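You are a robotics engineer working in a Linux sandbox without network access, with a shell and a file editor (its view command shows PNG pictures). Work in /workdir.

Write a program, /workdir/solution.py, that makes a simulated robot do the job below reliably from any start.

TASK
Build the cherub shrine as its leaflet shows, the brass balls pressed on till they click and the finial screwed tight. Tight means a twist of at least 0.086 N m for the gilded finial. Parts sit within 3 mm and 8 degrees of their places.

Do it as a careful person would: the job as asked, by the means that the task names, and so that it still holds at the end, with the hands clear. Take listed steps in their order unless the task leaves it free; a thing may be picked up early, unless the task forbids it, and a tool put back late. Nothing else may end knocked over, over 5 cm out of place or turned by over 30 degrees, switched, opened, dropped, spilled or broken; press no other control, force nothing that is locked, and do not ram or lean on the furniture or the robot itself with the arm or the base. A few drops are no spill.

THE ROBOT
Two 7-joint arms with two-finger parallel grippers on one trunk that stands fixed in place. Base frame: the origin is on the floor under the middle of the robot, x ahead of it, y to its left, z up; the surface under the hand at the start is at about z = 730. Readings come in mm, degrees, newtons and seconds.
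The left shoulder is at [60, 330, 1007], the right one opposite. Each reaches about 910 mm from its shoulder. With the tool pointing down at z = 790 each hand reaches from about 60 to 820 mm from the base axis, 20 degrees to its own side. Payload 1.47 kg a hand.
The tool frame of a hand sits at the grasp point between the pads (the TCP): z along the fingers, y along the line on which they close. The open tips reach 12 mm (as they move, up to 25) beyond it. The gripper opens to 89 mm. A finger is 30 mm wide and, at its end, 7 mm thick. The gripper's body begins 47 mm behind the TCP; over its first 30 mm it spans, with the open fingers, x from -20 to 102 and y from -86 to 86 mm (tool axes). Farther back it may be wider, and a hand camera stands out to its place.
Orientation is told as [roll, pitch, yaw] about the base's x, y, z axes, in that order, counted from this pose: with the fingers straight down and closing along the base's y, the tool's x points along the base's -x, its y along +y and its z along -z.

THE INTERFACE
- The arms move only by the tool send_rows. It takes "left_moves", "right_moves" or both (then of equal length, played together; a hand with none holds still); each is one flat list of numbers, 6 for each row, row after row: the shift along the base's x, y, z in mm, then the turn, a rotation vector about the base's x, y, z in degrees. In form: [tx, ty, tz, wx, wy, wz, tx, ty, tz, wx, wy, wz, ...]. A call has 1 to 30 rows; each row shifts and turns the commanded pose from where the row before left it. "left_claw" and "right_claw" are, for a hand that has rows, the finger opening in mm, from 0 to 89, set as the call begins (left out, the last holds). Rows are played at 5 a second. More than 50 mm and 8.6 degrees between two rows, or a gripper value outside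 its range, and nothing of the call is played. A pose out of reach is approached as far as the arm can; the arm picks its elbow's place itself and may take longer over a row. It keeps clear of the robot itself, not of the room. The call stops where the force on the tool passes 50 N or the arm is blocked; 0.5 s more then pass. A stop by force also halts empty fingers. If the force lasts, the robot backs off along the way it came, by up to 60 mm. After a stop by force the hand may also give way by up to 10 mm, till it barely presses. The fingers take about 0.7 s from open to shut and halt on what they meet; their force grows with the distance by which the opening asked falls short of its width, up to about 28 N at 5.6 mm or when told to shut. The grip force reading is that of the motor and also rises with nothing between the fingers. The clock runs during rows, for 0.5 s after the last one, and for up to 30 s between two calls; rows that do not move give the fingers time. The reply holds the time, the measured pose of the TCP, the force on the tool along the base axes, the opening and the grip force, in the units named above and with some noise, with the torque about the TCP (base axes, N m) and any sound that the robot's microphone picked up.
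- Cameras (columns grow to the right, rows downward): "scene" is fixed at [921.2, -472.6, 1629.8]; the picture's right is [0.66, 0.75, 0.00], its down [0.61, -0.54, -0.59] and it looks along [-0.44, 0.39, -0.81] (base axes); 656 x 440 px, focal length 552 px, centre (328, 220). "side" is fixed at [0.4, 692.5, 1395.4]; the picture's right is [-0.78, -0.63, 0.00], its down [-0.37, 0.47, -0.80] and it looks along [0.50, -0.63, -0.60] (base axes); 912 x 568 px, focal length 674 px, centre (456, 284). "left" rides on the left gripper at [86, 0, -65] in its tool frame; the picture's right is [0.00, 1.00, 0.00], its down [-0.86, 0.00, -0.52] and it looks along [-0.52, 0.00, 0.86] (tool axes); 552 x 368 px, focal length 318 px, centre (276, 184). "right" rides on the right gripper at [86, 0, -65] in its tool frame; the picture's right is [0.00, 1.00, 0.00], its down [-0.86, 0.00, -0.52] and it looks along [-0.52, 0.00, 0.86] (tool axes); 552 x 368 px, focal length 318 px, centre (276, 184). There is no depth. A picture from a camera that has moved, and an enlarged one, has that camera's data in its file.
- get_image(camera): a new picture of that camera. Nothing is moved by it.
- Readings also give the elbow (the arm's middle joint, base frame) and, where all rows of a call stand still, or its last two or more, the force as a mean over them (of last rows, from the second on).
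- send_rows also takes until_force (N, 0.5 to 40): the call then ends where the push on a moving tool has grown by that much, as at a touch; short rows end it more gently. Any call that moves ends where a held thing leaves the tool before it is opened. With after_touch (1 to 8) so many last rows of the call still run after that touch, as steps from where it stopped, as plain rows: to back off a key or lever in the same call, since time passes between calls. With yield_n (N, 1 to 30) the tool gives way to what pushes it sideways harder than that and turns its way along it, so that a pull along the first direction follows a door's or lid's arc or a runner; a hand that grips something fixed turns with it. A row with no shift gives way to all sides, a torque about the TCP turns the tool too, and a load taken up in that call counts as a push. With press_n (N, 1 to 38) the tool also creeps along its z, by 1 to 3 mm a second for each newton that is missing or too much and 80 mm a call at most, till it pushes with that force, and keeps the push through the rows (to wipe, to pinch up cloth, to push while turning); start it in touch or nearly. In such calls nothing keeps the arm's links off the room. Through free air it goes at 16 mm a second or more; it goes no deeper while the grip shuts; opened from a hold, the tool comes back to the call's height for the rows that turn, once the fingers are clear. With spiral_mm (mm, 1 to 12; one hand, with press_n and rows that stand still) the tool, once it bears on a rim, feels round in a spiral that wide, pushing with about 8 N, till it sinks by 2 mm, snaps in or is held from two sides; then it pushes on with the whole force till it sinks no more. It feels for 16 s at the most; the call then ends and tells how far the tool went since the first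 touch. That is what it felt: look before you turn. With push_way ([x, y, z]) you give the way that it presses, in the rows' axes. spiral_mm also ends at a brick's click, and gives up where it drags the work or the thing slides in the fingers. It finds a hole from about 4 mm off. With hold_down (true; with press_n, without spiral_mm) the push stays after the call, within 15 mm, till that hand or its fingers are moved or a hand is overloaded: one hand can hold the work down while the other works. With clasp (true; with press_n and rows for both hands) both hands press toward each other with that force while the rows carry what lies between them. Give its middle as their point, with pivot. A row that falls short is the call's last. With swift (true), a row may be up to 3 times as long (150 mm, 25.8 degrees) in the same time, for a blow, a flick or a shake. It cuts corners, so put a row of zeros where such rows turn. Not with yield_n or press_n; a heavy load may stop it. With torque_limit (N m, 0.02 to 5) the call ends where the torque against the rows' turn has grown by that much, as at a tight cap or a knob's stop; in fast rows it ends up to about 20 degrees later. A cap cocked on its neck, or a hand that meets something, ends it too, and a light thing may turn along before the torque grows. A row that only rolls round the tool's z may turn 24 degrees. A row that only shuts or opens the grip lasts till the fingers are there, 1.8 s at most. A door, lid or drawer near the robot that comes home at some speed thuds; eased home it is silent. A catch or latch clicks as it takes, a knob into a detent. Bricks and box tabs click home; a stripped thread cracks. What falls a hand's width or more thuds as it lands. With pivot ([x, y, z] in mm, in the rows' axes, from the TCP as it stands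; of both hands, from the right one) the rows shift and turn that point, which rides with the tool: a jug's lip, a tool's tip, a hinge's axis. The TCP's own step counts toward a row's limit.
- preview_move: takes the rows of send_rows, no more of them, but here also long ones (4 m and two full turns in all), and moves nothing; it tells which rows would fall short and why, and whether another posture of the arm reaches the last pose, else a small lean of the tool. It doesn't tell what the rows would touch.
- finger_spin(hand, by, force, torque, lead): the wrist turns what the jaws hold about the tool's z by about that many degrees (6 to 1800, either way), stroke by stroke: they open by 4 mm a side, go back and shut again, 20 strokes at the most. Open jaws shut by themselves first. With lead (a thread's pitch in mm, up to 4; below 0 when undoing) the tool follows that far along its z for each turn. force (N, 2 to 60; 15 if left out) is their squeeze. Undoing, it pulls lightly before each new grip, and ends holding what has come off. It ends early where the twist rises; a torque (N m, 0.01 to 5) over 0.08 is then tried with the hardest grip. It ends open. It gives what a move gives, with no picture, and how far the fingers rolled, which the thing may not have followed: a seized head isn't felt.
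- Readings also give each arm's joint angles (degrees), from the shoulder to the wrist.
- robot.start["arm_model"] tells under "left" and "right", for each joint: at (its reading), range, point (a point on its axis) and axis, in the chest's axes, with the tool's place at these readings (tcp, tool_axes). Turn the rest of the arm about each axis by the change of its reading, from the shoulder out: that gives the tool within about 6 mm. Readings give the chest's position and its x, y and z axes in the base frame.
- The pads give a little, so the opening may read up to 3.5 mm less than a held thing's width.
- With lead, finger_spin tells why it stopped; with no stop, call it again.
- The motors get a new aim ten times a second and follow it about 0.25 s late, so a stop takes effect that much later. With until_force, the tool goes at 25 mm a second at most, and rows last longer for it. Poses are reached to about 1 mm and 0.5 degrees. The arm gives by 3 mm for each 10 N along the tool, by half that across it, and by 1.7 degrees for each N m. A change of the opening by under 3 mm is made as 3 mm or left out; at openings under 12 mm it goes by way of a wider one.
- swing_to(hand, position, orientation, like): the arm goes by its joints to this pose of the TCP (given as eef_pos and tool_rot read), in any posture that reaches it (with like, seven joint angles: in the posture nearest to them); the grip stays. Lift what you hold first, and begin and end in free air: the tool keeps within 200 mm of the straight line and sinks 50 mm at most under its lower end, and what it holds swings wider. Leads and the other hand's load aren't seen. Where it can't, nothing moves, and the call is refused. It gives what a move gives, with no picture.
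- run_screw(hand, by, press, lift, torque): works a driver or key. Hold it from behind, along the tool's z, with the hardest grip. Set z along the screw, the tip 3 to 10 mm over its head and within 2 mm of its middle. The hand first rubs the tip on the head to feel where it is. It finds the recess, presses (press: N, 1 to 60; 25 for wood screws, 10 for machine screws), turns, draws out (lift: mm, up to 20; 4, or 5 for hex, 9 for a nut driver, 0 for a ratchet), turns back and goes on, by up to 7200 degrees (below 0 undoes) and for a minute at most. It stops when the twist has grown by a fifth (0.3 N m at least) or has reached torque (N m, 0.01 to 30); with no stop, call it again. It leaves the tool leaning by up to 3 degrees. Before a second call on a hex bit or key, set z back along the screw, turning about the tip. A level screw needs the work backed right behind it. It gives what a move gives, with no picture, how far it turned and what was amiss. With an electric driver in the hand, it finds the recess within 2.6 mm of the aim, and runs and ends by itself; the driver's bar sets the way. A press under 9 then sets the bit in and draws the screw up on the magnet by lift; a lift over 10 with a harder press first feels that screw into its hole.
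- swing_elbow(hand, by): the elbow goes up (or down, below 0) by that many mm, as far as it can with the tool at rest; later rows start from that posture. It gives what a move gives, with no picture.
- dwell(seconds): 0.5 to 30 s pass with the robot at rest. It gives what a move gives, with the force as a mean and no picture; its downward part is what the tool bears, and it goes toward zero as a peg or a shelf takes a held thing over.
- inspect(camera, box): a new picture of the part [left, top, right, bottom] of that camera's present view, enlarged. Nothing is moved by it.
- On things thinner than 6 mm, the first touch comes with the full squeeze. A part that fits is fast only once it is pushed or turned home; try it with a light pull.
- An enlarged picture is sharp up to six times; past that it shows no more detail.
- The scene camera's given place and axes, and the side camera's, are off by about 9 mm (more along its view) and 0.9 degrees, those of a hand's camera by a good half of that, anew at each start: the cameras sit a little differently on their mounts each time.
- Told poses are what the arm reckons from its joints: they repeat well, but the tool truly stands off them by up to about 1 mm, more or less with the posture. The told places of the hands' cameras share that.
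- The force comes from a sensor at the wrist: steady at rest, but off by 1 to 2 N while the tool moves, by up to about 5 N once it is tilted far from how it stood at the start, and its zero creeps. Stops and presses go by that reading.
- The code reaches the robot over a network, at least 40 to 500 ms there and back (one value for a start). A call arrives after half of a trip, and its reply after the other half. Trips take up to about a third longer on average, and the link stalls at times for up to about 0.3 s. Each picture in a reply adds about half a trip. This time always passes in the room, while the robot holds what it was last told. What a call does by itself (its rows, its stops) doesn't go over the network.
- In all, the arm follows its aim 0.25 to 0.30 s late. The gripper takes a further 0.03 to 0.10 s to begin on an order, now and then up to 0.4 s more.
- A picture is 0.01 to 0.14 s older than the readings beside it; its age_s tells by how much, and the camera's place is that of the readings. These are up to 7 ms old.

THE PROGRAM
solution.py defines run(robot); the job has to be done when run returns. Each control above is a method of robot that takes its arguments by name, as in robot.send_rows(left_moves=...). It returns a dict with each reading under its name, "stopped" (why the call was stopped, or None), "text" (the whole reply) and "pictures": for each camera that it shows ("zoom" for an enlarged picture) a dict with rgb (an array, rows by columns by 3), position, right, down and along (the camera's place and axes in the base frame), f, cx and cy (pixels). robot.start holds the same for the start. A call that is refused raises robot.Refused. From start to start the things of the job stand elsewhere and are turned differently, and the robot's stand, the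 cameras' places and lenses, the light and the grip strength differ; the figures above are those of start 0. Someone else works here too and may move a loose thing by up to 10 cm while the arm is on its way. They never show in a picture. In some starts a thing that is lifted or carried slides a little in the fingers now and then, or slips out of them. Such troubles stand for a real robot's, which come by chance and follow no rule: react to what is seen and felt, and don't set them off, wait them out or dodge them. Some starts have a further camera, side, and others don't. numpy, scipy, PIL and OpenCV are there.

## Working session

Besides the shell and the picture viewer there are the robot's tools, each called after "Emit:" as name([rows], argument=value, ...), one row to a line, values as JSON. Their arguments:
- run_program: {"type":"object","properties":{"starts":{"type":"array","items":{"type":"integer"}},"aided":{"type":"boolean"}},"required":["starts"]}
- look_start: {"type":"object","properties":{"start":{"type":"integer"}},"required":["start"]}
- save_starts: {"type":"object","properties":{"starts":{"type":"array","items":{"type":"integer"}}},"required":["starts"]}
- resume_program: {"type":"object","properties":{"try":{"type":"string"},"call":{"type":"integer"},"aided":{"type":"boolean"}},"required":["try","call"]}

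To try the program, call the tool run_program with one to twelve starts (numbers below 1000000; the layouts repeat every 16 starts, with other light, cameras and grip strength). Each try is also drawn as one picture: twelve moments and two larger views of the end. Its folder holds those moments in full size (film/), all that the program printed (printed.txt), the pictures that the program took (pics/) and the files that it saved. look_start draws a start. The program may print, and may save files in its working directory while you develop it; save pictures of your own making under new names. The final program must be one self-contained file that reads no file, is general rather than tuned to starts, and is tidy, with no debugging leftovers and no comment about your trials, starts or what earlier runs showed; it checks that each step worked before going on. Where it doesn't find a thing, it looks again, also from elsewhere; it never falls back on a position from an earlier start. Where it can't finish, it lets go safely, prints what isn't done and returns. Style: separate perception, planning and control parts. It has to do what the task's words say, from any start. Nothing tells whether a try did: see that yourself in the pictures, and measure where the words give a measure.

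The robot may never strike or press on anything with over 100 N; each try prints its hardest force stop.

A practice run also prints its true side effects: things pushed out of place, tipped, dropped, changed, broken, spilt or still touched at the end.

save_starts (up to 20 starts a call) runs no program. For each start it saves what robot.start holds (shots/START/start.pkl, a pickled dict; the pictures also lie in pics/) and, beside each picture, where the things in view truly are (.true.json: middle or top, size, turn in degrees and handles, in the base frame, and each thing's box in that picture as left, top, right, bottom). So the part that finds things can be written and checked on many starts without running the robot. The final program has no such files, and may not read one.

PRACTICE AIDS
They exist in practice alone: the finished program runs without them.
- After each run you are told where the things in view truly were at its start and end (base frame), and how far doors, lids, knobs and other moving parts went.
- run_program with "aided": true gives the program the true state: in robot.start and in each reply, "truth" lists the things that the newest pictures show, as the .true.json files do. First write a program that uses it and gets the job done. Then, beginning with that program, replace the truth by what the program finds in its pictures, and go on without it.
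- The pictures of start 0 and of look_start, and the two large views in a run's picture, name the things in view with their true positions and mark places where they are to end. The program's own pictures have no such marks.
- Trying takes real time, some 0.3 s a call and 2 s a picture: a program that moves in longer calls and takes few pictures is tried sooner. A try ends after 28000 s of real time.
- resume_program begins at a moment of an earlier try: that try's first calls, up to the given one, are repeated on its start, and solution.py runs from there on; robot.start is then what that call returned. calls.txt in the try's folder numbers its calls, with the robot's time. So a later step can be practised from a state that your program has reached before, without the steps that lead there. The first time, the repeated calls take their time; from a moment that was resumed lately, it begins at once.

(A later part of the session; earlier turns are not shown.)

```bash
cd /workdir; cat src/30_fit.py src/35_find.py
```

```text
# ---------------------------------------------------------------------------
# Perception: fitting a shape's edges to pictures
# ---------------------------------------------------------------------------

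OPPONENT = np.array([[0.33, 0.34, 0.33], [0.7, -0.7, 0.0], [0.4, 0.4, -0.8]], np.float32)


class View:
    """A picture with its camera.

    `doubt` is how far the camera may stand off its pose, and `cast` is the hue in which
    it shows the board.
    """

    def __init__(self, picture, pose, hiders=(), doubt=0.3, cast=(0, 0)):
        self.pose, self.hiders, self.doubt, self.cast = pose, list(hiders), doubt, cast
        self.focal = picture["f"]
        self.centre = np.array([picture["cx"], picture["cy"]]) - 0.5
        self.rgb = np.ascontiguousarray(picture["rgb"])

    @property
    def eye(self):
        return self.pose[:3, 3]

    def from_tool(self, mount, hiders=()):
        """The same picture, told in the frame of the tool that carries the camera."""
        view = copy.copy(self)
        view.pose, view.hiders, view.doubt = mount, list(hiders), 0
        return view

    def project(self, points):
        local = (points - self.eye) @ self.pose[:3, :3]
        return self.centre + self.focal * local[..., :2] / np.maximum(local[..., 2:], 1e-3)

    def contains(self, points, border=3):
        pixels = self.project(points)
        return ((pixels > border) & (pixels < np.array(self.rgb.shape[1::-1]) - 1 - border)).all(-1)

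    def pixel_size(self, point):
        return max((point - self.eye) @ self.pose[:3, 2], 60) / self.focal

    def on_level(self, pixels, z):
        """Where the rays through pixels meet a level plane."""
        rays = (pixels - self.centre) / self.focal @ self.pose[:3, :2].T + self.pose[:3, 2]
        return self.eye + rays * (z - self.eye[2]) / np.minimum(rays[..., 2:], -1e-3)

    def visible(self, points, bodies=()):
        seen = self.contains(points)
        for body in (*bodies, *self.hiders):
            if seen.any():
                seen[seen] = ~body.hides(points[seen], self.eye)
        return seen


@lru_cache(maxsize=12)
def slopes_of(view, blur):
    """A view's colour gradients at one scale, and the gradient that counts as a faint edge."""
    smooth = cv2.GaussianBlur(cv2.transform(view.rgb.astype(np.float32), OPPONENT), (0, 0), blur)
    across, down = (cv2.Sobel(smooth, -1, *order, scale=blur / 3) for order in ((1, 0), (0, 1)))
    grain = np.percentile(length(across[::7, ::7]), 35)
    return across, down, 2 * grain + 0.02 * smooth[..., 0] + 0.4


class Trace:
    """A body's visible edges in one view, and the picture's edges beside them."""

    def __init__(self, body, view, hiders=(), count=300):
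        self.view = view
        eye = transform(inverse(body.pose), view.eye)
        inside = view.contains(transform(body.pose, body.shape.contour(eye, 200)[0])).mean()
        points, ways, normals, self.spacing = body.shape.contour(eye, int(count / max(inside, 0.1)))
        lifted = transform(body.pose, points + 0.35 * normals)
        seen = view.visible(lifted, [body, *hiders])
        self.points, self.ways = points[seen], ways[seen]
        self.pixel = view.pixel_size(lifted[seen].mean(0) if seen.any() else body.middle)

    def search(self, pose, spread):
        """Finds the edges of the picture to both sides of each point."""
        view = self.view
        self.spread = max(spread, 0.9 * self.pixel)
        self.origins = transform(pose, self.points)
        ways = self.ways @ pose[:3, :3].T
        self.sides = unit(np.cross(ways, self.origins - view.eye))
        pixels = view.project(self.origins)
        along = unit(view.project(self.origins + ways) - pixels).astype(np.float32)[:, None, None]
        step = max(self.spread / 6, 0.7 * self.pixel)
        half = int(3 * self.spread / step) + 2
        offsets = np.arange(-half, half + 1) * step
        places = pixels[:, None] + (view.project(self.origins + self.sides) - pixels)[:, None] * offsets[:, None]
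        blur = 1.0 if step < 1.6 * self.pixel else 2.5
        across, down, faint = (interpolate(image, places) for image in slopes_of(view, blur))
        crossing = length(across * along[..., 1] - down * along[..., 0])
        skew = length(across * along[..., 0] + down * along[..., 1])
        before, here, after = crossing[:, :-2], crossing[:, 1:-1], crossing[:, 2:]
        peak = (here > before) & (here >= after)
        power = np.maximum(here ** 2 - 6 * skew[:, 1:-1] ** 2, 0) * peak
        self.quality = power / (here ** 2 + faint[:, 1:-1] ** 2)
        self.pull = self.quality * np.sqrt(np.minimum(here / faint[:, 1:-1], 9))
        self.offsets = offsets[1:-1] + peak * step * (after - before) / (4 * here - 2 * (before + after) + 1e-6)

    def _nearness(self, pose):
        gone = ((transform(pose, self.points) - self.origins) * self.sides).sum(1)
        gaps = self.offsets - gone[:, None]
        return gaps, np.exp(-0.5 * (gaps / self.spread) ** 2)

    def misses(self, pose):
        """For each point: the way to its likely edge, and the trust in that."""
        gaps, nearness = self._nearness(pose)
        weights = nearness * self.pull
        total = weights.sum(1)
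        return (weights * gaps).sum(1) / (total + 1e-9), total / (total + 0.4)

    def support(self, pose):
        """For each point: how well the picture has an edge there, from 0 to 1."""
        return (self._nearness(pose)[1] * self.quality).max(1, initial=0)


@dataclass
class Fit:
    """A fitted pose, the share of its edges that the pictures bear out, and their length."""

    pose: np.ndarray
    support: float
    extent: float

    @property
    def evidence(self):
        return (self.support - 0.2) * np.sqrt(self.extent)


def fit(body, views, slack, reach, hiders=(), pivot=None, count=300):
    """Moves a body till its edges lie on those in the views.

    `slack` is how far it is expected to be off: three shifts and three turns about its
    middle or a `pivot`. Edges are sought from about `reach` away.
    """
    frame = shift(*(body.middle if pivot is None else pivot))
    spreads = np.geomspace(max(reach, 0.3), 0.25, 2 + int(np.log2(max(reach, 0.3) / 0.25)))
    doubts = np.r_[slack, np.repeat([view.doubt for view in views], 3)]
    prior = 1 / np.maximum(doubts, 1e-4) ** 2
    state, pose, traces = np.zeros(len(prior)), body.pose, []
    for stage, spread in enumerate(spreads):
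        if stage in (0, len(spreads) - 2):
            traces = [Trace(Body(body.shape, pose), view, hiders, count) for view in views]
        drifts = state[6:].reshape(-1, 3)
        for trace, drift in zip(traces, drifts):
            trace.search(shift(*drift) @ pose, spread)
        for _ in range(3):
            normal, pull = np.diag(prior), -prior * state
            for index, (trace, drift) in enumerate(zip(traces, drifts)):
                misses, trust = trace.misses(shift(*drift) @ pose)
                levers = np.radians(np.cross(trace.origins - frame[:3, 3], trace.sides))
                rows = np.c_[trace.sides, levers, trace.sides]
                weighted = rows.T * trust / (2 * trace.spread ** 2)
                own = np.r_[:6, 6 + 3 * index:9 + 3 * index]
                normal[np.ix_(own, own)] += weighted @ rows
                pull[own] += weighted @ misses
            state += np.linalg.solve(normal, pull)
            pose = frame @ shift(*state[:3]) @ turn(*state[3:6]) @ inverse(frame) @ body.pose
    extent = sum(len(trace.points) * trace.spacing for trace in traces)
    borne = sum(trace.support(shift(*drift) @ pose).sum() * trace.spacing
                for trace, drift in zip(traces, state[6:].reshape(-1, 3)))
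    return Fit(pose, borne / (extent + 2), extent)


def firmness(body, view, hiders, point):
    """How well a view fixes a standing body's place near a point: the length of edge for the worst direction."""
    trace = Trace(body, view, hiders, 200)
    points = transform(body.pose, trace.points)
    sides = unit(np.cross(trace.ways @ body.pose[:3, :3].T, points - view.eye))
    rows = np.c_[sides[:, :2], np.cross(points - point, sides)[:, 2] / 30]
    return np.linalg.eigvalsh(rows.T @ rows)[0] * trace.spacing
# ---------------------------------------------------------------------------
# Perception: finding things by their colour and outline
# ---------------------------------------------------------------------------

TABLE_HUE = np.array([-0.245, -0.2])
COLOURS = ("table", "board", "brass", "red", "white", "dark", "gilded", "print")


def hues_of(view):
    """How red, how yellow and how bright each pixel is, as logarithms."""
    red, green, blue = cv2.split(np.log(cv2.GaussianBlur(view.rgb.astype(np.float32), (0, 0), 1) + 8))
    return red - green, (red + green) / 2 - blue, np.maximum(red, green)


def colour_cast(view):
    """The board's hue in a picture that shows much of it and of the table."""
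    bins = np.linspace(-0.6, 0.8, 141)
    counts = ndimage.gaussian_filter(np.histogram2d(*map(np.ravel, hues_of(view)[:2]), bins)[0], 1.5)
    paired = counts * ndimage.shift(counts, -100 * TABLE_HUE, order=1)
    return bins[list(np.unravel_index(paired.argmax(), paired.shape))] + 0.005


@lru_cache(maxsize=64)
def colours_of(view):
    """For each pixel, one bit for each of the COLOURS that it has."""
    red, yellow, bright = hues_of(view)
    red, yellow = red - view.cast[0], yellow - view.cast[1]
    green, tan = red < -0.18, np.hypot(red, yellow) < 0.05
    ground = (bright + 0.2 * green)[green | tan]
    bright = bright - (np.percentile(ground[::9], 70) if len(ground) > 5000 else np.percentile(bright, 97))
    table, board = green & (bright > -1), tan & (bright > -0.7)
    cog = (red > 0.12) & (red > 0.55 * yellow)
    brass = (yellow > 0.15 - 0.2 * np.minimum(bright, 0)) & ~cog
    white = (yellow < -0.045) & (bright > -0.25) & ~green
    dark = ((bright < -0.65) | (yellow < -0.17) & (bright < -0.25)) & ~(table | brass | cog)
    glare = (bright > 0.15) & ~(white | green)
    masks = (table, board, brass, cog | glare & ~brass, white, dark, dark | brass | glare, ~(table | board))
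    return sum(mask.astype(np.uint8) << bit for bit, mask in enumerate(masks))


class Carving:
    """For the points of a grid over the table: in what share of the views each has a colour.

    Views in which a known body covers the point are left out.
    """

    def __init__(self, views, bodies, low, high, cell):
        self.views, self.low, self.cell = views, np.array(low, float), cell
        self.size = tuple(int(cells) + 1 for cells in (high - self.low) / cell)
        self.grid = self.low + cell * np.dstack(np.meshgrid(*map(np.arange, self.size)))
        self._images = [cv2.merge([colours_of(view), self._cover(view, bodies)]) for view in views]
        self._layers = {}

    @staticmethod
    def _cover(view, bodies):
        """For each pixel, up to which height over the table a known body hides things."""
        cover = np.zeros(view.rgb.shape[:2], np.uint8)
        hulls = [transform(body.pose, hull) for body in (*bodies, *view.hiders) for hull in body.shape.hulls]
        for hull in sorted(hulls, key=lambda hull: hull[:, 2].max()):
            outline = cv2.convexHull(np.clip(view.project(hull), -9000, 9000).astype(np.int32))
            height = float(np.clip(hull[:, 2].max() - TABLE_HEIGHT, 0, 255))
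            cv2.fillConvexPoly(cover, outline, height)
            cv2.polylines(cover, [outline], True, height, 4)
        return cover

    def layer(self, colour, z):
        height = round((z - TABLE_HEIGHT) / (1.5 * self.cell)) * 1.5 * self.cell
        if (colour, height) not in self._layers:
            hits, seen = np.zeros((2, *self.size[::-1]), np.uint8)
            plane = np.array([(self.cell, 0, self.low[0]), (0, self.cell, self.low[1]),
                              (0, 0, TABLE_HEIGHT + height), (0, 0, 1)])
            for view, image in zip(self.views, self._images):
                lens = np.c_[view.focal * np.eye(3, 2), (*view.centre, 1)]
                colours, cover = cv2.split(cv2.warpPerspective(
                    image, lens @ inverse(view.pose)[:3] @ plane, self.size,
                    flags=cv2.INTER_NEAREST | cv2.WARP_INVERSE_MAP, borderValue=(0, 255)))
                free = cover <= int(np.clip(height - 2, 0, 254))
                seen += free
                hits += free & (colours >> COLOURS.index(colour))
            self._layers[colour, height] = (hits / (seen + np.float32(0.2))).astype(np.float16)
        return self._layers[colour, height]

    def share(self, colour, places, offsets):
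        """For each place, the mean share of a colour at offsets from it (their z is absolute)."""
        cells = np.rint((places + offsets[:, None, :2] - self.low) / self.cell).astype(int)
        cells = np.clip(cells, 0, np.subtract(self.size, 1)) @ (1, self.size[0])
        return np.mean([self.layer(colour, z).take(row) for z, row in zip(offsets[:, 2], cells)], axis=0)


def resting(kind, rest):
    """The pose of a part that rests on the plane z = 0, its middle over the origin."""
    body = Body(kind.shape, turn(*rest))
    return shift(*-body.middle[:2], -body.corners[:, 2].min()) @ body.pose


@lru_cache(maxsize=None)
def template(kind, rest):
    """Points on top of a resting part, near its outline, and points in the air just beside it."""
    body = Body(kind.shape, resting(kind, rest))
    high = body.bounds[1]
    step = 0.7 * (high[0] * high[1]) ** 0.25
    places = np.dstack(np.meshgrid(*[np.arange(-count, count + 1) * step for count in high[:2] // step + 3]))
    points = np.c_[places.reshape(-1, 2), np.full(places.size // 2, high[2])]
    falling = np.arange(len(points))
    while len(falling):
        room = body.distance(points[falling])
        points[falling, 2] -= np.maximum(room, 0) + 0.5
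        falling = falling[(room > 0) & (points[falling, 2] > 0)]
    tops = points[:, 2].reshape(places.shape[:2])
    away, nearest = ndimage.distance_transform_edt(tops <= 0, return_indices=True)
    within = ndimage.distance_transform_edt(tops > 0)
    points = np.dstack([places, tops[tuple(nearest)]])
    return [np.random.default_rng(0).permutation(points[(depth > 0) & (depth < most)])[:70]
            for depth, most in ((within, 3), (away, 2))]


def distance_to(bodies, points):
    return np.min([body.distance(points, 30) for body in bodies], axis=0, initial=np.inf)


def proposals(carving, kind, levels, allowed, yaws, least=0.28):
    """Poses at which a part would account for the colours seen, with scores up to 1.

    `allowed` tells for points on a level whether the part could rest there.
    """
    found = []
    for rest, level in itertools.product(kind.rests, levels):
        on, beside = template(kind, rest)
        patch = int(np.ptp(on[:, :2], axis=0).mean() * 0.7 / carving.cell) | 1
        shares = carving.layer(kind.colour, level + np.median(on[:, 2])).astype(np.float32)
        places = carving.grid[cv2.blur(shares, (patch, patch)) > 0.3]
        places = places[allowed(np.c_[places, np.full(len(places), level)])]
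        if not len(places):
            continue
        for yaw in [0] if kind.round and rest in (STANDING, UPENDED) else yaws:
            pose = shift(z=level) @ turn(z=yaw)
            scores = (carving.share(kind.colour, places, transform(pose, on))
                      - 0.8 * carving.share(kind.colour, places, transform(pose, beside)))
            while scores.max() > least:
                place = places[scores.argmax()]
                found.append((scores.max(), Thing(kind.shape, shift(*place) @ pose @ resting(kind, rest), kind)))
                scores[length(places - place) < kind.shape.radius] = 0
    return found


@dataclass(eq=False)
class Thing(Body):
    """A body of a known kind, and how well the pictures bore it out."""

    kind: Kind
    support: float = 1.0

    def at(self, pose):
        return replace(self, pose=pose)

    @property
    def foot(self):
        """The corners of its underside."""
        return self.corners[self.shape.corners[:, 2] < 0.1]

    @property
    def upright(self):
        return self.pose[2, 2] > 0.9

    def angle_to(self, pose):
        """By how much it is turned from a pose, as far as that can be told."""
        if not self.kind.round:
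            return length(turn_between(self.pose, pose))
        angle = angle_between(self.pose[:3, 2], pose[:3, 2])
        return min(angle, 180 - angle) if self.kind.reversible else angle

    def reversed(self):
        """The same thing the other way round, in which it is most easily mistaken."""
        axis = self.pose[:3, 0] if self.kind.round and abs(self.pose[2, 2]) > 0.9 else UP
        return self.at(turned(self.pose, 180 * axis, self.middle))

    def look_alikes(self):
        """The same thing in all the poses that are hard to tell from each other."""
        if self.kind is not BALL:
            return [self, self.reversed()]
        turns = [(0, 0), *itertools.product(range(0, 360, 30), range(60, 180, 30)), (0, 180)]
        return [self.at(shift(*self.middle) @ turn(z=yaw) @ turn(x=tilt) @ shift(*-self.shape.middle))
                for yaw, tilt in turns]

    def overlaps(self, other):
        """Whether both are small parts and take up much the same room."""
        small = self.kind in SMALL and isinstance(other, Thing) and other.kind in SMALL
        return small and other.distance(self.middle[None])[0] < 4 or small and length(self.middle - other.middle) < 12

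    def is_like(self, other):
        swing = np.radians(self.angle_to(other.pose)) * self.shape.radius
        return self.kind is other.kind and max(swing, length(self.middle - other.middle)) < 10


def best_views(body, views, hiders, count):
    """The views that show most of a body, from different places."""
    points = body.corners[::len(body.shape.corners) // 40 + 1]
    points = body.middle + 0.8 * (points - body.middle)
    shares = [view.visible(points, hiders).mean() for view in views]
    ranked = sorted(zip(shares, views), key=lambda pair: -pair[0] ** 2 / pair[1].pixel_size(body.middle))
    return [view for share, view in ranked if share > 0.1][:count]


def recognise(guesses, views, hiders, reach):
    """Fits each guess and gives the one that the edges bear out best, with its fit."""
    def fitted(thing, reach, views):
        swivel = np.degrees(reach / thing.shape.radius)
        lean = 0 if abs(thing.pose[2, 2]) > 0.999 else swivel / 2
        result = fit(thing, views, [reach, reach, 0.3, lean, lean, swivel], reach, hiders, count=160)
        return replace(thing, pose=result.pose, support=result.support), result

    guesses = [*guesses, *[guess.at(guess.pose @ turn(z=TOOTH / 2)) for guess in guesses if guess.kind is COG]]
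    rough = sorted((fitted(guess, reach, views[:3]) for guess in guesses), key=lambda pair: -pair[1].evidence)
    return max((fitted(thing, 0.7 * reach, views) for thing, _ in rough[:3]), key=lambda pair: pair[1].evidence)


def find(proposed, views, bodies, reach, most=np.inf, rejected=None):
    """Tries proposals against the pictures' edges, the likeliest first, and gives the things found.

    What the edges don't bear out is added to `rejected`.
    """
    proposed = sorted(proposed, key=lambda pair: -pair[0])
    things = []
    while proposed and len(things) < most:
        top, first = proposed[0]
        here = [length((thing.middle - first.middle)[:2]) < 0.7 * first.shape.radius for _, thing in proposed]
        guesses = []
        for score, thing in itertools.compress(proposed, here):
            if score > 0.7 * top and not any(map(thing.is_like, guesses)):
                guesses.append(thing)
        proposed = [pair for pair, near in zip(proposed, here) if not near]
        hiders = [*bodies, *things]
        shown = best_views(first, views, hiders, 3 if first.shape.radius < 60 else 6)
        thing, result = recognise(guesses, shown, hiders, reach)
        if thing.kind in LARGE:
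            thing, result = recognise(thing.look_alikes(), shown, hiders, 1.5 * reach)
        if any(map(thing.overlaps, hiders)):
            continue
        if result.support > max(0.25, 0.78 - top) and result.extent > 4 * thing.shape.radius:
            things.append(thing)
            room = thing.distance(np.reshape([other.middle for _, other in proposed], (-1, 3)))
            proposed = list(itertools.compress(proposed, room > 7))
        elif rejected is not None:
            rejected.append(first)
    return things
```

```bash
cd /workdir; cat src/40_scene.py src/50_arm.py src/58_route.py
```

```text
# ---------------------------------------------------------------------------
# Perception: what stands where
# ---------------------------------------------------------------------------

LEVELS = (TABLE_HEIGHT, TABLE_HEIGHT + BOARD_THICKNESS)


def camera_mount(shots):
    """Where a hand's camera truly sits on it, from pictures of its fingers at known gaps."""
    poses, weights = [], []
    for view, gap in shots:
        body = jaws(gap)
        for reach in (5, 2, 0.4):
            result = fit(body, [view.from_tool(CAMERA)], [3, 3, 3, 0.6, 0.6, 0.6], reach, count=700)
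            body.pose = result.pose
        poses.append(np.r_[result.pose[:3, 3], turn_between(np.eye(4), result.pose)])
        weights.append(result.support ** 4)
    mean = np.average(poses, 0, weights)
    return inverse(shift(*mean[:3]) @ turn(*mean[3:])) @ CAMERA


def find_bench(down, ahead):
    """The scene with its board and its leaflet, from views down and ahead; None if they don't show both."""
    carving = Carving(down, [], (100, -800), (1300, 800), 8)
    boards = proposals(carving, BOARD, LEVELS[:1], lambda points: points[:, 0] < 900, range(-20, 21, 4))
    for board in find(boards, down, [], 8, most=1):
        def behind(points):
            return (abs(transform(inverse(board.pose), points)[:, :2] - (300, 0)) < (110, 300)).all(1)

        leaflets = proposals(carving, LEAFLET, LEVELS[:1], behind, range(-120, -59, 4), least=0.15)
        for leaflet in find(leaflets, down + ahead, [], 6, most=1):
            return Scene(board, leaflet)
    return None


def edge_on(held, gap):
    """Whether a part is flat and held by its faces, so that the hand's own camera sees just its edge."""
    return held.kind in FLAT and gap < 10


def fit_held(held, view, gap, across, along=0.06):
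    """A part's pose between the fingers, from the hand's own view in the tool's frame.

    It may have slid by about so much `across` the fingers and `along` them. If it is seen
    edge-on, only its lean can be told, and a ball's outline tells nothing of its turn.
    """
    reach = max(across, along)
    lean = 2.5 if held.kind is CASE or held.kind is DECK and gap < 40 else 0.3
    slack = [across, 0.3, along, lean, 0.3 if held.kind is BALL else reach, lean]
    if edge_on(held, gap):
        slack = [0, 0.3, 0, lean, 0, 0]
    return fit(held, [view], slack, reach, pivot=pad_middle(gap), count=400)


def fit_slid(held, view, gap, anyhow):
    """The pose of a part that may have slid in the fingers.

    One camera hardly tells a slide across them from one along them. The second is the likelier
    for all but small shifts, unless the part is suspected to have slid `anyhow`.
    """
    best, wide = (fit_held(held, view, gap, across) for across in (1, 5))
    if wide.support > best.support + 0.02:
        best = wide
    along, pad = fit_held(held, view, gap, 0.06, 6), pad_middle(gap)
    shifted = length(transform(best.pose @ inverse(held.pose), pad) - pad) > 1.3
    if along.support > best.support + (-0.05 if shifted else 0.15):
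        best = along
    free = fit_held(held.at(best.pose), view, gap, 4, 4)
    return free if free.support > best.support + (0.04 if anyhow else 0.25) else best


def fit_face(held, view, gap):
    """A flat part's pose between the fingers, from a view of its face that shows them too."""
    hand = fit(jaws(gap), [view], [1.5, 1.5, 1.5, 0.3, 0.3, 0.3], 3, [held], count=700)
    view = view.from_tool(inverse(hand.pose) @ view.pose, fingers(gap))
    fits = [fit(held.at(shift(z=slide) @ held.pose), [view], [6, 0, 6, 0, 8, 0], reach, pivot=pad_middle(gap))
            for slide, reach in ((0, 2), (0, 6), (0, 12), (8, 5), (16, 5))]
    return max(fits, key=lambda result: result.support)


class Scene:
    """The bench, the loose parts, and the shrine: its plinth and the parts seated so far.

    `doubts` are places where something was seen but not recognised.
    """

    def __init__(self, board, leaflet):
        self.board, self.leaflet = board, leaflet
        self.table, self.stands, self.wall = (Body(shape, board.pose) for shape in (TABLE, STANDS, WALL))
        self.loose, self.shrine, self.doubts = [], [], []

    def bodies(self, without=()):
        bodies = (self.table, self.board, self.stands, self.wall, self.leaflet, *self.shrine, *self.loose)
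        return [body for body in bodies if body not in without]

    def hiders(self, without=()):
        return self.bodies((self.table, self.wall, *without))

    def room(self, tool, balls, further=()):
        """How near balls that ride on the tool come to the scene's bodies and any further ones."""
        return clearance(carried_balls(tool[None], balls), [*self.bodies(), *further], 25)[0]

    def seat(self, step, like=None):
        """The step's part as it is to sit on the shrine; a round one is turned `like` a given part."""
        host = step.host if step.host < len(self.shrine) else 0
        pose = self.shrine[host].pose @ inverse(STEPS[host].seat) @ step.seat
        if like and step.kind.round:
            pose = pose @ turn(z=yaw_of(like.pose) - yaw_of(pose))
        return Thing(step.kind.shape, pose, step.kind)

    def target(self, step):
        """The step's part as it is to be let go."""
        seat = self.seat(step)
        return seat.at(shift(z=step.drop) @ seat.pose)

    def sunk(self, thing):
        """How far a part has to be lifted before it is free to move sideways."""
        seats = [self.seat(step) for step in STEPS[len(self.shrine):] if step.kind is thing.kind]
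        at_seat = any(length((seat.middle - thing.middle)[:2]) < 10 for seat in seats)
        return thing.kind.engagement if at_seat else STAND_DEPTH

    def at_the_brink(self):
        """The round parts that lie on the board where they might roll off it."""
        return [thing for thing in self.loose if thing.kind.round and not thing.upright
                and thing.middle[2] > LEVELS[1] + 5
                and (abs(transform(inverse(self.board.pose), thing.middle)) > BOARD.shape.high - 15)[:2].any()]

    def surplus(self, held=()):
        """For each kind, how many more of it are known than the steps to come need."""
        counts = Counter(thing.kind for thing in (*self.loose, *held))
        counts.subtract(step.kind for step in STEPS[len(self.shrine):])
        return counts

    def move_host(self, host, pose):
        """Gives a part of the shrine a new pose and takes along what it carries."""
        motion = pose @ inverse(self.shrine[host].pose)
        self.shrine = [part.at(motion @ part.pose) if host in (0, number, STEPS[number].host) else part
                       for number, part in enumerate(self.shrine)]

    def follow_host(self, host, views, reaches):
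        """Fits a part of the shrine anew and tells whether it is there."""
        thing = self.shrine[host]
        fits = [fit(thing, views, [reach, reach, 0, 0, 0, reach / 2], reach, self.hiders([thing]), count=500)
                for reach in reaches]
        best = max(fits, key=lambda result: result.support)
        if best.support > 0.3:
            self.move_host(host, best.pose)
        return best.support > 0.3

    def glance_at(self, seat, view):
        """A part as it sits, if one view leaves no doubt that it is in its seat."""
        result = fit(seat, [view], [1, 1, 0, 0, 0, 1], 1.5, self.hiders())
        part = seat.at(result.pose)
        return part if result.support > 0.45 and length(part.middle - seat.middle) < 2 else None

    def examine(self, seat, views):
        """A part as views from several sides show it, in its seat or stuck above it."""
        hiders, engagement = self.hiders(), seat.kind.engagement
        home, *stuck = (fit(seat.at(shift(z=share * engagement) @ seat.pose), views, [reach] * 6, reach, hiders)
                        for share, reach in ((0, 1.5), (0, 4), (0.5, 4), (1, 4)))
        stuck = [result for result in stuck if seat.at(result.pose).middle[2] > seat.middle[2] - 1]
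        best = max([home, *stuck], key=lambda result: result.support + 0.08 * (result is home))
        return replace(seat, pose=best.pose, support=best.support)

    def find_shrine(self, views):
        """Finds the shrine again after it has been moved and tells whether that worked."""
        plinth = self.shrine[0]
        whole = Kind("shrine", "gilded", joined([part.at(inverse(plinth.pose) @ part.pose) for part in self.shrine]))
        carving = Carving(views, [self.leaflet, *self.loose], plinth.middle[:2] - 260, plinth.middle[:2] + 260, 4)
        proposed = proposals(carving, whole, LEVELS[1:], lambda points: length(points - plinth.middle) < 150,
                             yaw_of(plinth.pose) + np.arange(-48, 49, 6), least=0.2)
        proposed.append((0.4, Thing(whole.shape, plinth.pose, whole)))
        found = find(proposed, views, self.hiders(self.shrine), 5, most=1)
        if found:
            self.move_host(0, found[0].pose)
        return bool(found)

    def is_gone(self, thing, views):
        hiders = self.hiders([thing])
        _, result = recognise([thing], best_views(thing, views, hiders, 3), hiders, 2)
        return result.extent > 4 * thing.shape.radius and result.support < 0.22

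    def take_stock(self, views, centre, radius):
        """Within a radius of a point: forgets the loose parts that are gone and finds those not yet known."""
        def within(points):
            return length((points - centre)[..., :2]) < radius

        def allowed(points):
            return (within(points) & (distance_to(floors, points - 2 * UP) < 4) & (self.wall.distance(points) > 40)
                    & (distance_to(self.hiders([self.stands]), points + 4 * UP) > -2.5))

        self.loose = [thing for thing in self.loose if not (within(thing.middle) and self.is_gone(thing, views))]
        self.doubts = [doubt for doubt in self.doubts if not within(doubt.middle)]
        for kind, pose in IN_STANDS:
            guess = Thing(kind.shape, self.board.pose @ pose, kind)
            if within(guess.middle) and self.surplus()[kind] < 0 and not any(map(guess.is_like, self.loose)):
                self.loose += find([(0.38, guess)], views, self.hiders(), 4)
        floors = [self.table, self.board, *[part for part in (*self.shrine, *self.loose) if part.kind in FLOORS]]
        levels = LEVELS + tuple(part.pose[2, 3] + height for part in floors[2:] for height in FLOORS[part.kind])
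        low, high = self.table.bounds
        low, high = np.maximum(low - 80, centre - radius - 120)[:2], np.minimum(high + 80, centre + radius + 120)[:2]
        for kinds, cell, turns in ((LARGE, 4, 10), (SMALL, 2, 20)):
            surplus = self.surplus()
            kinds = [kind for kind in kinds if surplus[kind] < 0 or kind.colour == "brass" and kind in surplus]
            carving = Carving(views, [self.leaflet, *self.shrine, *self.loose], low, high, cell)
            proposed = [pair for kind in kinds
                        for pair in proposals(carving, kind, levels, allowed, range(0, 360, turns))]
            self.loose += find(proposed, views, self.hiders(), 1.25 * cell, rejected=self.doubts)
        self.doubts = [doubt for doubt in self.doubts if self.table.distance(doubt.middle[None] - 200 * UP)[0] < -40]
        plinths = [thing for thing in self.loose if thing.kind is PLINTH]
        if plinths:
            self.shrine = [max(plinths, key=lambda thing: thing.support)]
            self.loose = [thing for thing in self.loose if thing not in plinths]
# ---------------------------------------------------------------------------
# Planning: the arms' kinematics and the room that they need
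# ---------------------------------------------------------------------------


def signed_angle(first, second, axis):
    return np.degrees(np.arctan2((np.cross(first, second) * axis).sum(-1), (first * second).sum(-1)))


def carried_balls(tools, balls):
    """Balls given in the tool's frame, as they stand at each of many tool poses."""
    placed = np.empty((len(tools), len(balls), 4))
    placed[..., :3] = balls[:, :3] @ tools[:, :3, :3].transpose(0, 2, 1) + tools[:, None, :3, 3]
    placed[..., 3] = balls[:, 3]
    return placed


def clearance(balls, bodies, enough):
    """For each set of balls, the least room to any of the bodies, up to `enough`."""
    room = np.full(len(balls), float(enough))
    if not len(balls):
        return room
    flat = balls.reshape(-1, 4)
    x, y, z, radius = np.ascontiguousarray(flat.T)
    radius = radius + enough
    lows, highs = (x - radius, y - radius, z - radius), (x + radius, y + radius)
    for body in bodies:
        low, high = body.bounds
        near = np.flatnonzero((lows[2] < high[2]) & (lows[0] < high[0]) & (lows[1] < high[1])
                              & (highs[0] > low[0]) & (highs[1] > low[1]))
        if len(near):
            gaps = body.distance(flat[near, :3], radius[near]) - flat[near, 3]
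            np.minimum.at(room, near // balls.shape[1], gaps)
    return room


class Arm:
    """One arm's kinematics. All methods work on many poses or postures at once.

    `shunned` are postures that the robot would not take or that led to trouble.
    """

    FOLDED = np.array([[0, 0, 0, 180, 0, 0, 0]])

    def __init__(self, side, start):
        model = start["arm_model"][side]
        chest, tool = np.eye(4), np.eye(4)
        chest[:3] = np.c_[np.transpose(start["chest axes"]), start["chest position"]]
        tool[:3] = np.c_[np.transpose(model["tool_axes"]), model["tcp"]]
        axes, points = unit(model["axis"]) @ chest[:3, :3].T, transform(chest, model["point"])
        self.side, self.limits, self.shunned = side, np.transpose(model["range"]), []
        self._given, self._tool = np.array(model["at"]), chest @ tool
        self._twists = np.zeros((7, 4, 4))
        self._twists[:, :3, :3] = np.cross(np.eye(3), axes[:, None])
        self._twists[:, :3, 3] = np.cross(points, axes)

        folded = np.concatenate(self._links(self.FOLDED))
        axes = np.einsum("jab,jb->ja", folded[:, :3, :3], axes)
        self.shoulder, elbow, wrist = (transform(folded[joint], points[joint]) for joint in (1, 3, 5))
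        tool = folded[6] @ self._tool
        self._signs = np.sign(axes[range(7), (2, 1, 2, 1, 2, 1, 2)]) * (1, 1, 1, -1, -1, 1, -1)
        self._upper, self._lower, self._last = np.diff([self.shoulder, elbow, wrist, tool[:3, 3]], axis=0) @ (1, 0, 1j)
        self._roll = signed_angle(np.array([0, 1, 0]), tool[:3, 1], -UP)
        covers = {1: [(self.shoulder + (0, 0, z), 85) for z in (100, 200)],
                  3: [(elbow, 95), (elbow + (70, 0, -50), 65), (wrist + (0, 0, 200), 65), (wrist + (0, 0, 120), 70)],
                  4: [(wrist + (0, 40 * side, z), 52) for side in SIDES for z in (0, 60)],
                  5: [(wrist + (self._last.real, 0, z), 55) for z in (0, -35)]}
        self._covers = {joint: np.array([(*transform(inverse(folded[joint]), centre), radius)
                                         for centre, radius in balls]) for joint, balls in covers.items()}

        self.outward = np.sign(self.shoulder[1])
        self.rest = shift(285, 425 * self.outward, 1130) @ turn(z=180) @ DOWN
        self.column = Body(Shape(rod(80, -400, -105)), shift(*self.shoulder))
        self.parked = self.body(self.postures(self.rest[None])[0][0])

    def _links(self, postures):
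        angles = np.radians(postures - self._given).T[..., None, None]
        turns = (np.eye(4) + np.sin(angle) * twist + (1 - np.cos(angle)) * (twist @ twist)
                 for angle, twist in zip(angles, self._twists))
        return list(itertools.accumulate(turns, np.matmul))

    def tools(self, postures):
        return self._links(postures)[6] @ self._tool

    def balls(self, postures):
        links = self._links(postures)
        return np.concatenate([carried_balls(links[joint], balls) for joint, balls in self._covers.items()], 1)

    def body(self, posture):
        """The arm and its hand as an obstacle."""
        hand = carried_balls(self.tools(posture[None]), np.array([(0, 0, -10, 65), (30, 0, -110, 100)]))[0]
        balls = np.r_[self.balls(posture[None])[0], hand, [(*self.shoulder, 130)]]
        half_circle = oval(2, 2)[np.r_[-6:7]]
        return Body(Shape(*[Lathe(ball[3] * half_circle, shift(*ball[:3]), sides=8) for ball in balls]), np.eye(4))

    def _reach(self, tools, rolls):
        """The arm, its elbow straight up, when the wrist's hinge lies at given angles round the tool.

        Gives how far the hinge is from square to the forearm, and the arm's directions.
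        """
        (x, y, along), cos, sin = tools[:, :3, :3].transpose(2, 0, 1), np.cos(rolls)[..., None], np.sin(rolls)[..., None]
        hinge = cos * y + sin * x
        wrist = tools[:, :3, 3] - self.shoulder + self._last.imag * along + self._last.real * (cos * x - sin * y)
        aim = np.hypot(wrist[..., 0], wrist[..., 1]) + 1j * wrist[..., 2]
        outward = wrist * (1, 1, 0) / aim.real[..., None]
        upper, lower = abs(self._upper), abs(self._lower)
        bend = np.arccos(np.clip((abs(aim) ** 2 + upper ** 2 - lower ** 2) / (2 * upper * abs(aim)), -1, 1))
        elbow = upper * np.exp(1j * (np.angle(aim) + bend))
        rise = np.angle((aim - elbow) / self._lower)
        forearm = np.sin(rise)[..., None] * outward - np.cos(rise)[..., None] * UP
        return (forearm * hinge).sum(-1), (outward, bend, elbow, rise, forearm, hinge)

    def postures(self, tools):
        """The postures that reach the poses, and how many degrees each keeps from the joints'
        limits, from full stretch and from a locked wrist."""
        step, along = np.pi / 6, tools[:, :3, 2]
        skews, (outward, *_, hinge) = self._reach(tools, step * np.arange(13)[:, None])
        level = np.cross(outward, hinge)[:-1, :, 2] + 2
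        crossings = np.diff(np.sign(skews), axis=0)
        rolls = step * (np.argmax([level * (crossings > 0), level * (crossings < 0)], axis=1) + 0.5)
        for span in (step / 2, step / 10, step / 50):
            before, after = self._reach(tools, np.array([rolls - span, rolls + span]))[0]
            slope = (after - before) / (2 * span) + 1e-9
            rolls -= np.clip((before + after) / (2 * slope), -2 * span, 2 * span)
        skews, (outward, bend, elbow, rise, forearm, hinge) = self._reach(tools, rolls)
        lean = np.angle(elbow / self._upper, deg=True)
        angles = np.stack([np.angle(outward @ (1, 1j, 0), deg=True), -lean, 0 * lean, np.degrees(rise) - lean,
                           signed_angle(np.cross(UP, outward), hinge, forearm), signed_angle(forearm, along, hinge),
                           np.degrees(rolls) - self._roll], -1)
        postures = (self.FOLDED + angles * self._signs + 180) % 360 - 180
        spare = np.min([(postures - self.limits[0]).min(-1), (self.limits[1] - postures).min(-1),
                        2 * np.degrees(bend), 2 * np.degrees(abs(slope)) - 5, 100 - 2e4 * abs(skews)], axis=0)
        for shunned in self.shunned:
            spare[length((postures - shunned) * (1, 1, 1, 0.7, 0.3, 0.3, 0.1)) < 6] = 0
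        best = (np.minimum(spare, 15) - 0.05 * abs(postures[..., 4])).argmax(0), range(len(tools))
        return postures[best], spare[best]

    def shun(self, tool):
        if length((tool - self.rest)[:3, 3]) > 150:
            self.shunned.append(self.postures(tool[None])[0][0])

    def within_reach(self, tools):
        """The poses, drawn toward the shoulder by up to 40 mm where the arm would be overstretched."""
        root = tools[:, :3, 3] + self._last.imag * tools[:, :3, 2] - self.shoulder
        across = unit(np.cross(tools[:, :3, 2], np.cross(root, tools[:, :3, 2])))
        excess = length(root - self._last.real * across) - abs(self._upper) - abs(self._lower) + 5
        drawn = tools.copy()
        drawn[:, :3, 3] -= np.clip(1.1 * excess, 0, 40)[:, None] * unit(root * (1, 1, 0))
        return drawn
# ---------------------------------------------------------------------------
# Planning: ways through free air, and places to look from
# ---------------------------------------------------------------------------

MARGIN = 25.0


def load_balls(gap, held=None):
    """Balls that cover the hand and the part in it, in the tool's frame."""
    if held is None:
        return hand_balls(round(gap))
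    axes = [np.linspace(low, high, int((high - low) / 30) + 2) for low, high in zip(held.shape.low, held.shape.high)]
    points = transform(held.pose, np.stack(np.meshgrid(*axes), -1).reshape(-1, 3))
    return np.r_[hand_balls(round(gap)), np.c_[points, np.ones(len(points))]]


def room_at(arm, postures, load, bodies):
    balls = np.concatenate([carried_balls(arm.tools(postures), load), arm.balls(postures)], 1)
    return clearance(balls, bodies, MARGIN)


def swing_is_clear(arm, start, end, load, bodies, margin):
    """Whether the joints can go straight from one posture to another; near its ends the way may be tight."""
    postures = np.linspace(start, end, int(abs(end - start) @ (5, 5, 3, 4, 2, 2, 1) / 6) + 3)
    places, room = arm.tools(postures)[:, :3, 3], room_at(arm, postures, load, bodies)
    needed = np.min([room[index] + 0.2 * length(places - places[index]) for index in (0, -1)], axis=0).clip(max=margin)
    bulge = length(places - np.linspace(places[0], places[-1], len(places))).max()
    sag = places[[0, -1], 2].min() - places[:, 2].min()
    return bulge < 170 and sag < 35 and (room > needed - 0.15 * abs(needed) - 1).all()


def route(arm, start, goal, load, bodies, margin=MARGIN):
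    """The poses through which an arm can swing from a posture to a goal, or None."""
    here = arm.tools(start[None])[0]
    halfway = arm.tools((start + arm.postures(goal[None])[0]) / 2)[0]
    poses = [here, goal]
    for pose, up, inward in itertools.product((here, goal, halfway), (0, 40, 90, 160, 250), (-90, 0, 70, 160)):
        poses.append(shift(*up * UP + inward * unit((arm.shoulder - pose[:3, 3]) * (1, 1, 0))) @ pose)
    poses += [shift(*transform(turn(z=bearing), (80, 0, 30))) @ pose
              for pose in (here, goal) for bearing in range(0, 360, 45)]
    poses += [pose @ shift(z=-back) for pose in (here, goal) for back in (60, 130)]
    poses = np.array(poses + [arm.rest])
    postures, spare = arm.postures(poses)
    postures[0] = start
    usable = (spare > 3) & (room_at(arm, postures, load, bodies) >= margin) | (np.arange(len(poses)) < 2)
    poses, postures = poses[usable], postures[usable]
    places = poses[:, :3, 3]
    times = 1.3 + abs(postures[:, None] - postures).max(-1) / 55 + length(places[:, None] - places) / 200
    checked = set()
    while True:
        totals, next_of = csgraph.dijkstra(times, indices=1, return_predecessors=True)
        if np.isinf(totals[0]):
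            return route(arm, start, goal, load, bodies, 0.45 * margin) if margin > 10 else None
        stops = [0]
        while stops[-1] != 1:
            stops.append(next_of[stops[-1]])
        for leg in zip(stops, stops[1:]):
            if leg not in checked and not swing_is_clear(arm, *postures[list(leg)], load, bodies, margin):
                times[leg] = times[leg[::-1]] = np.inf
                break
            checked.add(leg)
        else:
            return poses[stops[1:]]


def viewpoint(arm, start, point, distance, bodies, earlier, apart):
    """The cost and the tool's pose of the best look down at a point, by an angle `apart` from earlier eyes."""
    slants = [(0, 0)] + list(itertools.product((15, 30, 45), range(0, 360, 45)))
    turns = [turn(z=bearing) @ turn(y=slant) @ turn(z=roll - bearing)
             for slant, bearing in slants for roll in range(0, 360, 30)]
    cameras = shift(*point) @ turns @ DOWN @ shift(z=-distance)
    tools, eyes = cameras @ inverse(CAMERA), cameras[:, :3, 3]
    postures, spare = arm.postures(tools)
    costs = strain(spare) + 0.2 * angle_between(eyes - point, UP) + abs(postures - start).max(1) / 55
    for eye in earlier:
        costs += 0.6 * np.maximum(apart - angle_between(eyes - point, eye - point), 0)
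    sights = np.linspace(point + 40 * unit(eyes - point), eyes, 12, axis=1)
    solid = [body for body in bodies if body.shape is not HEADROOM]
    costs += 15 - clearance(np.dstack([sights, np.zeros(sights.shape[:2])]), solid, 15)
    costs[room_at(arm, postures, hand_balls(WIDEST), bodies) < MARGIN] = np.inf
    return costs.min(), tools[costs.argmin()]


def vantages(arm, above, load, bodies):
    """Poses beside the one above a seat, in free air, the nearest first."""
    ahead = turn(z=yaw_of(above))
    offsets = sorted(itertools.product(range(-135, 136, 45), range(-135, 136, 45), (0, 40, 100)), key=length)
    tools = np.array([shift(*transform(ahead, offset)) @ above for offset in offsets])
    postures, spare = arm.postures(tools)
    usable = (spare > 3) & (abs(postures - postures[0]).max(1) < 60) & (room_at(arm, postures, load, bodies) > 15)
    usable[0] = True
    return tools[usable]


def showing(arm, start, held):
    """The poses in which one hand holds a part up, leaning as it does, and the other one sees it from the side."""
    here = arm.tools(start[None])[0]
    here[:3, 3] = 420, 150 * arm.outward, 1130
    tools = np.array([turned(here, (0, 0, yaw - yaw_of(here @ turn(z=90)))) for yaw in (-90, 90)])
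    postures, spare = arm.postures(tools)
    tool = tools[(strain(spare) + abs(postures - start).max(1) / 55).argmin()]
    sight = shift(*transform(tool, held.middle)) @ turn(z=90 * arm.outward) @ DOWN @ turn(y=-55)
    return tool, sight @ shift(z=-330) @ turn(z=90) @ inverse(CAMERA)
```

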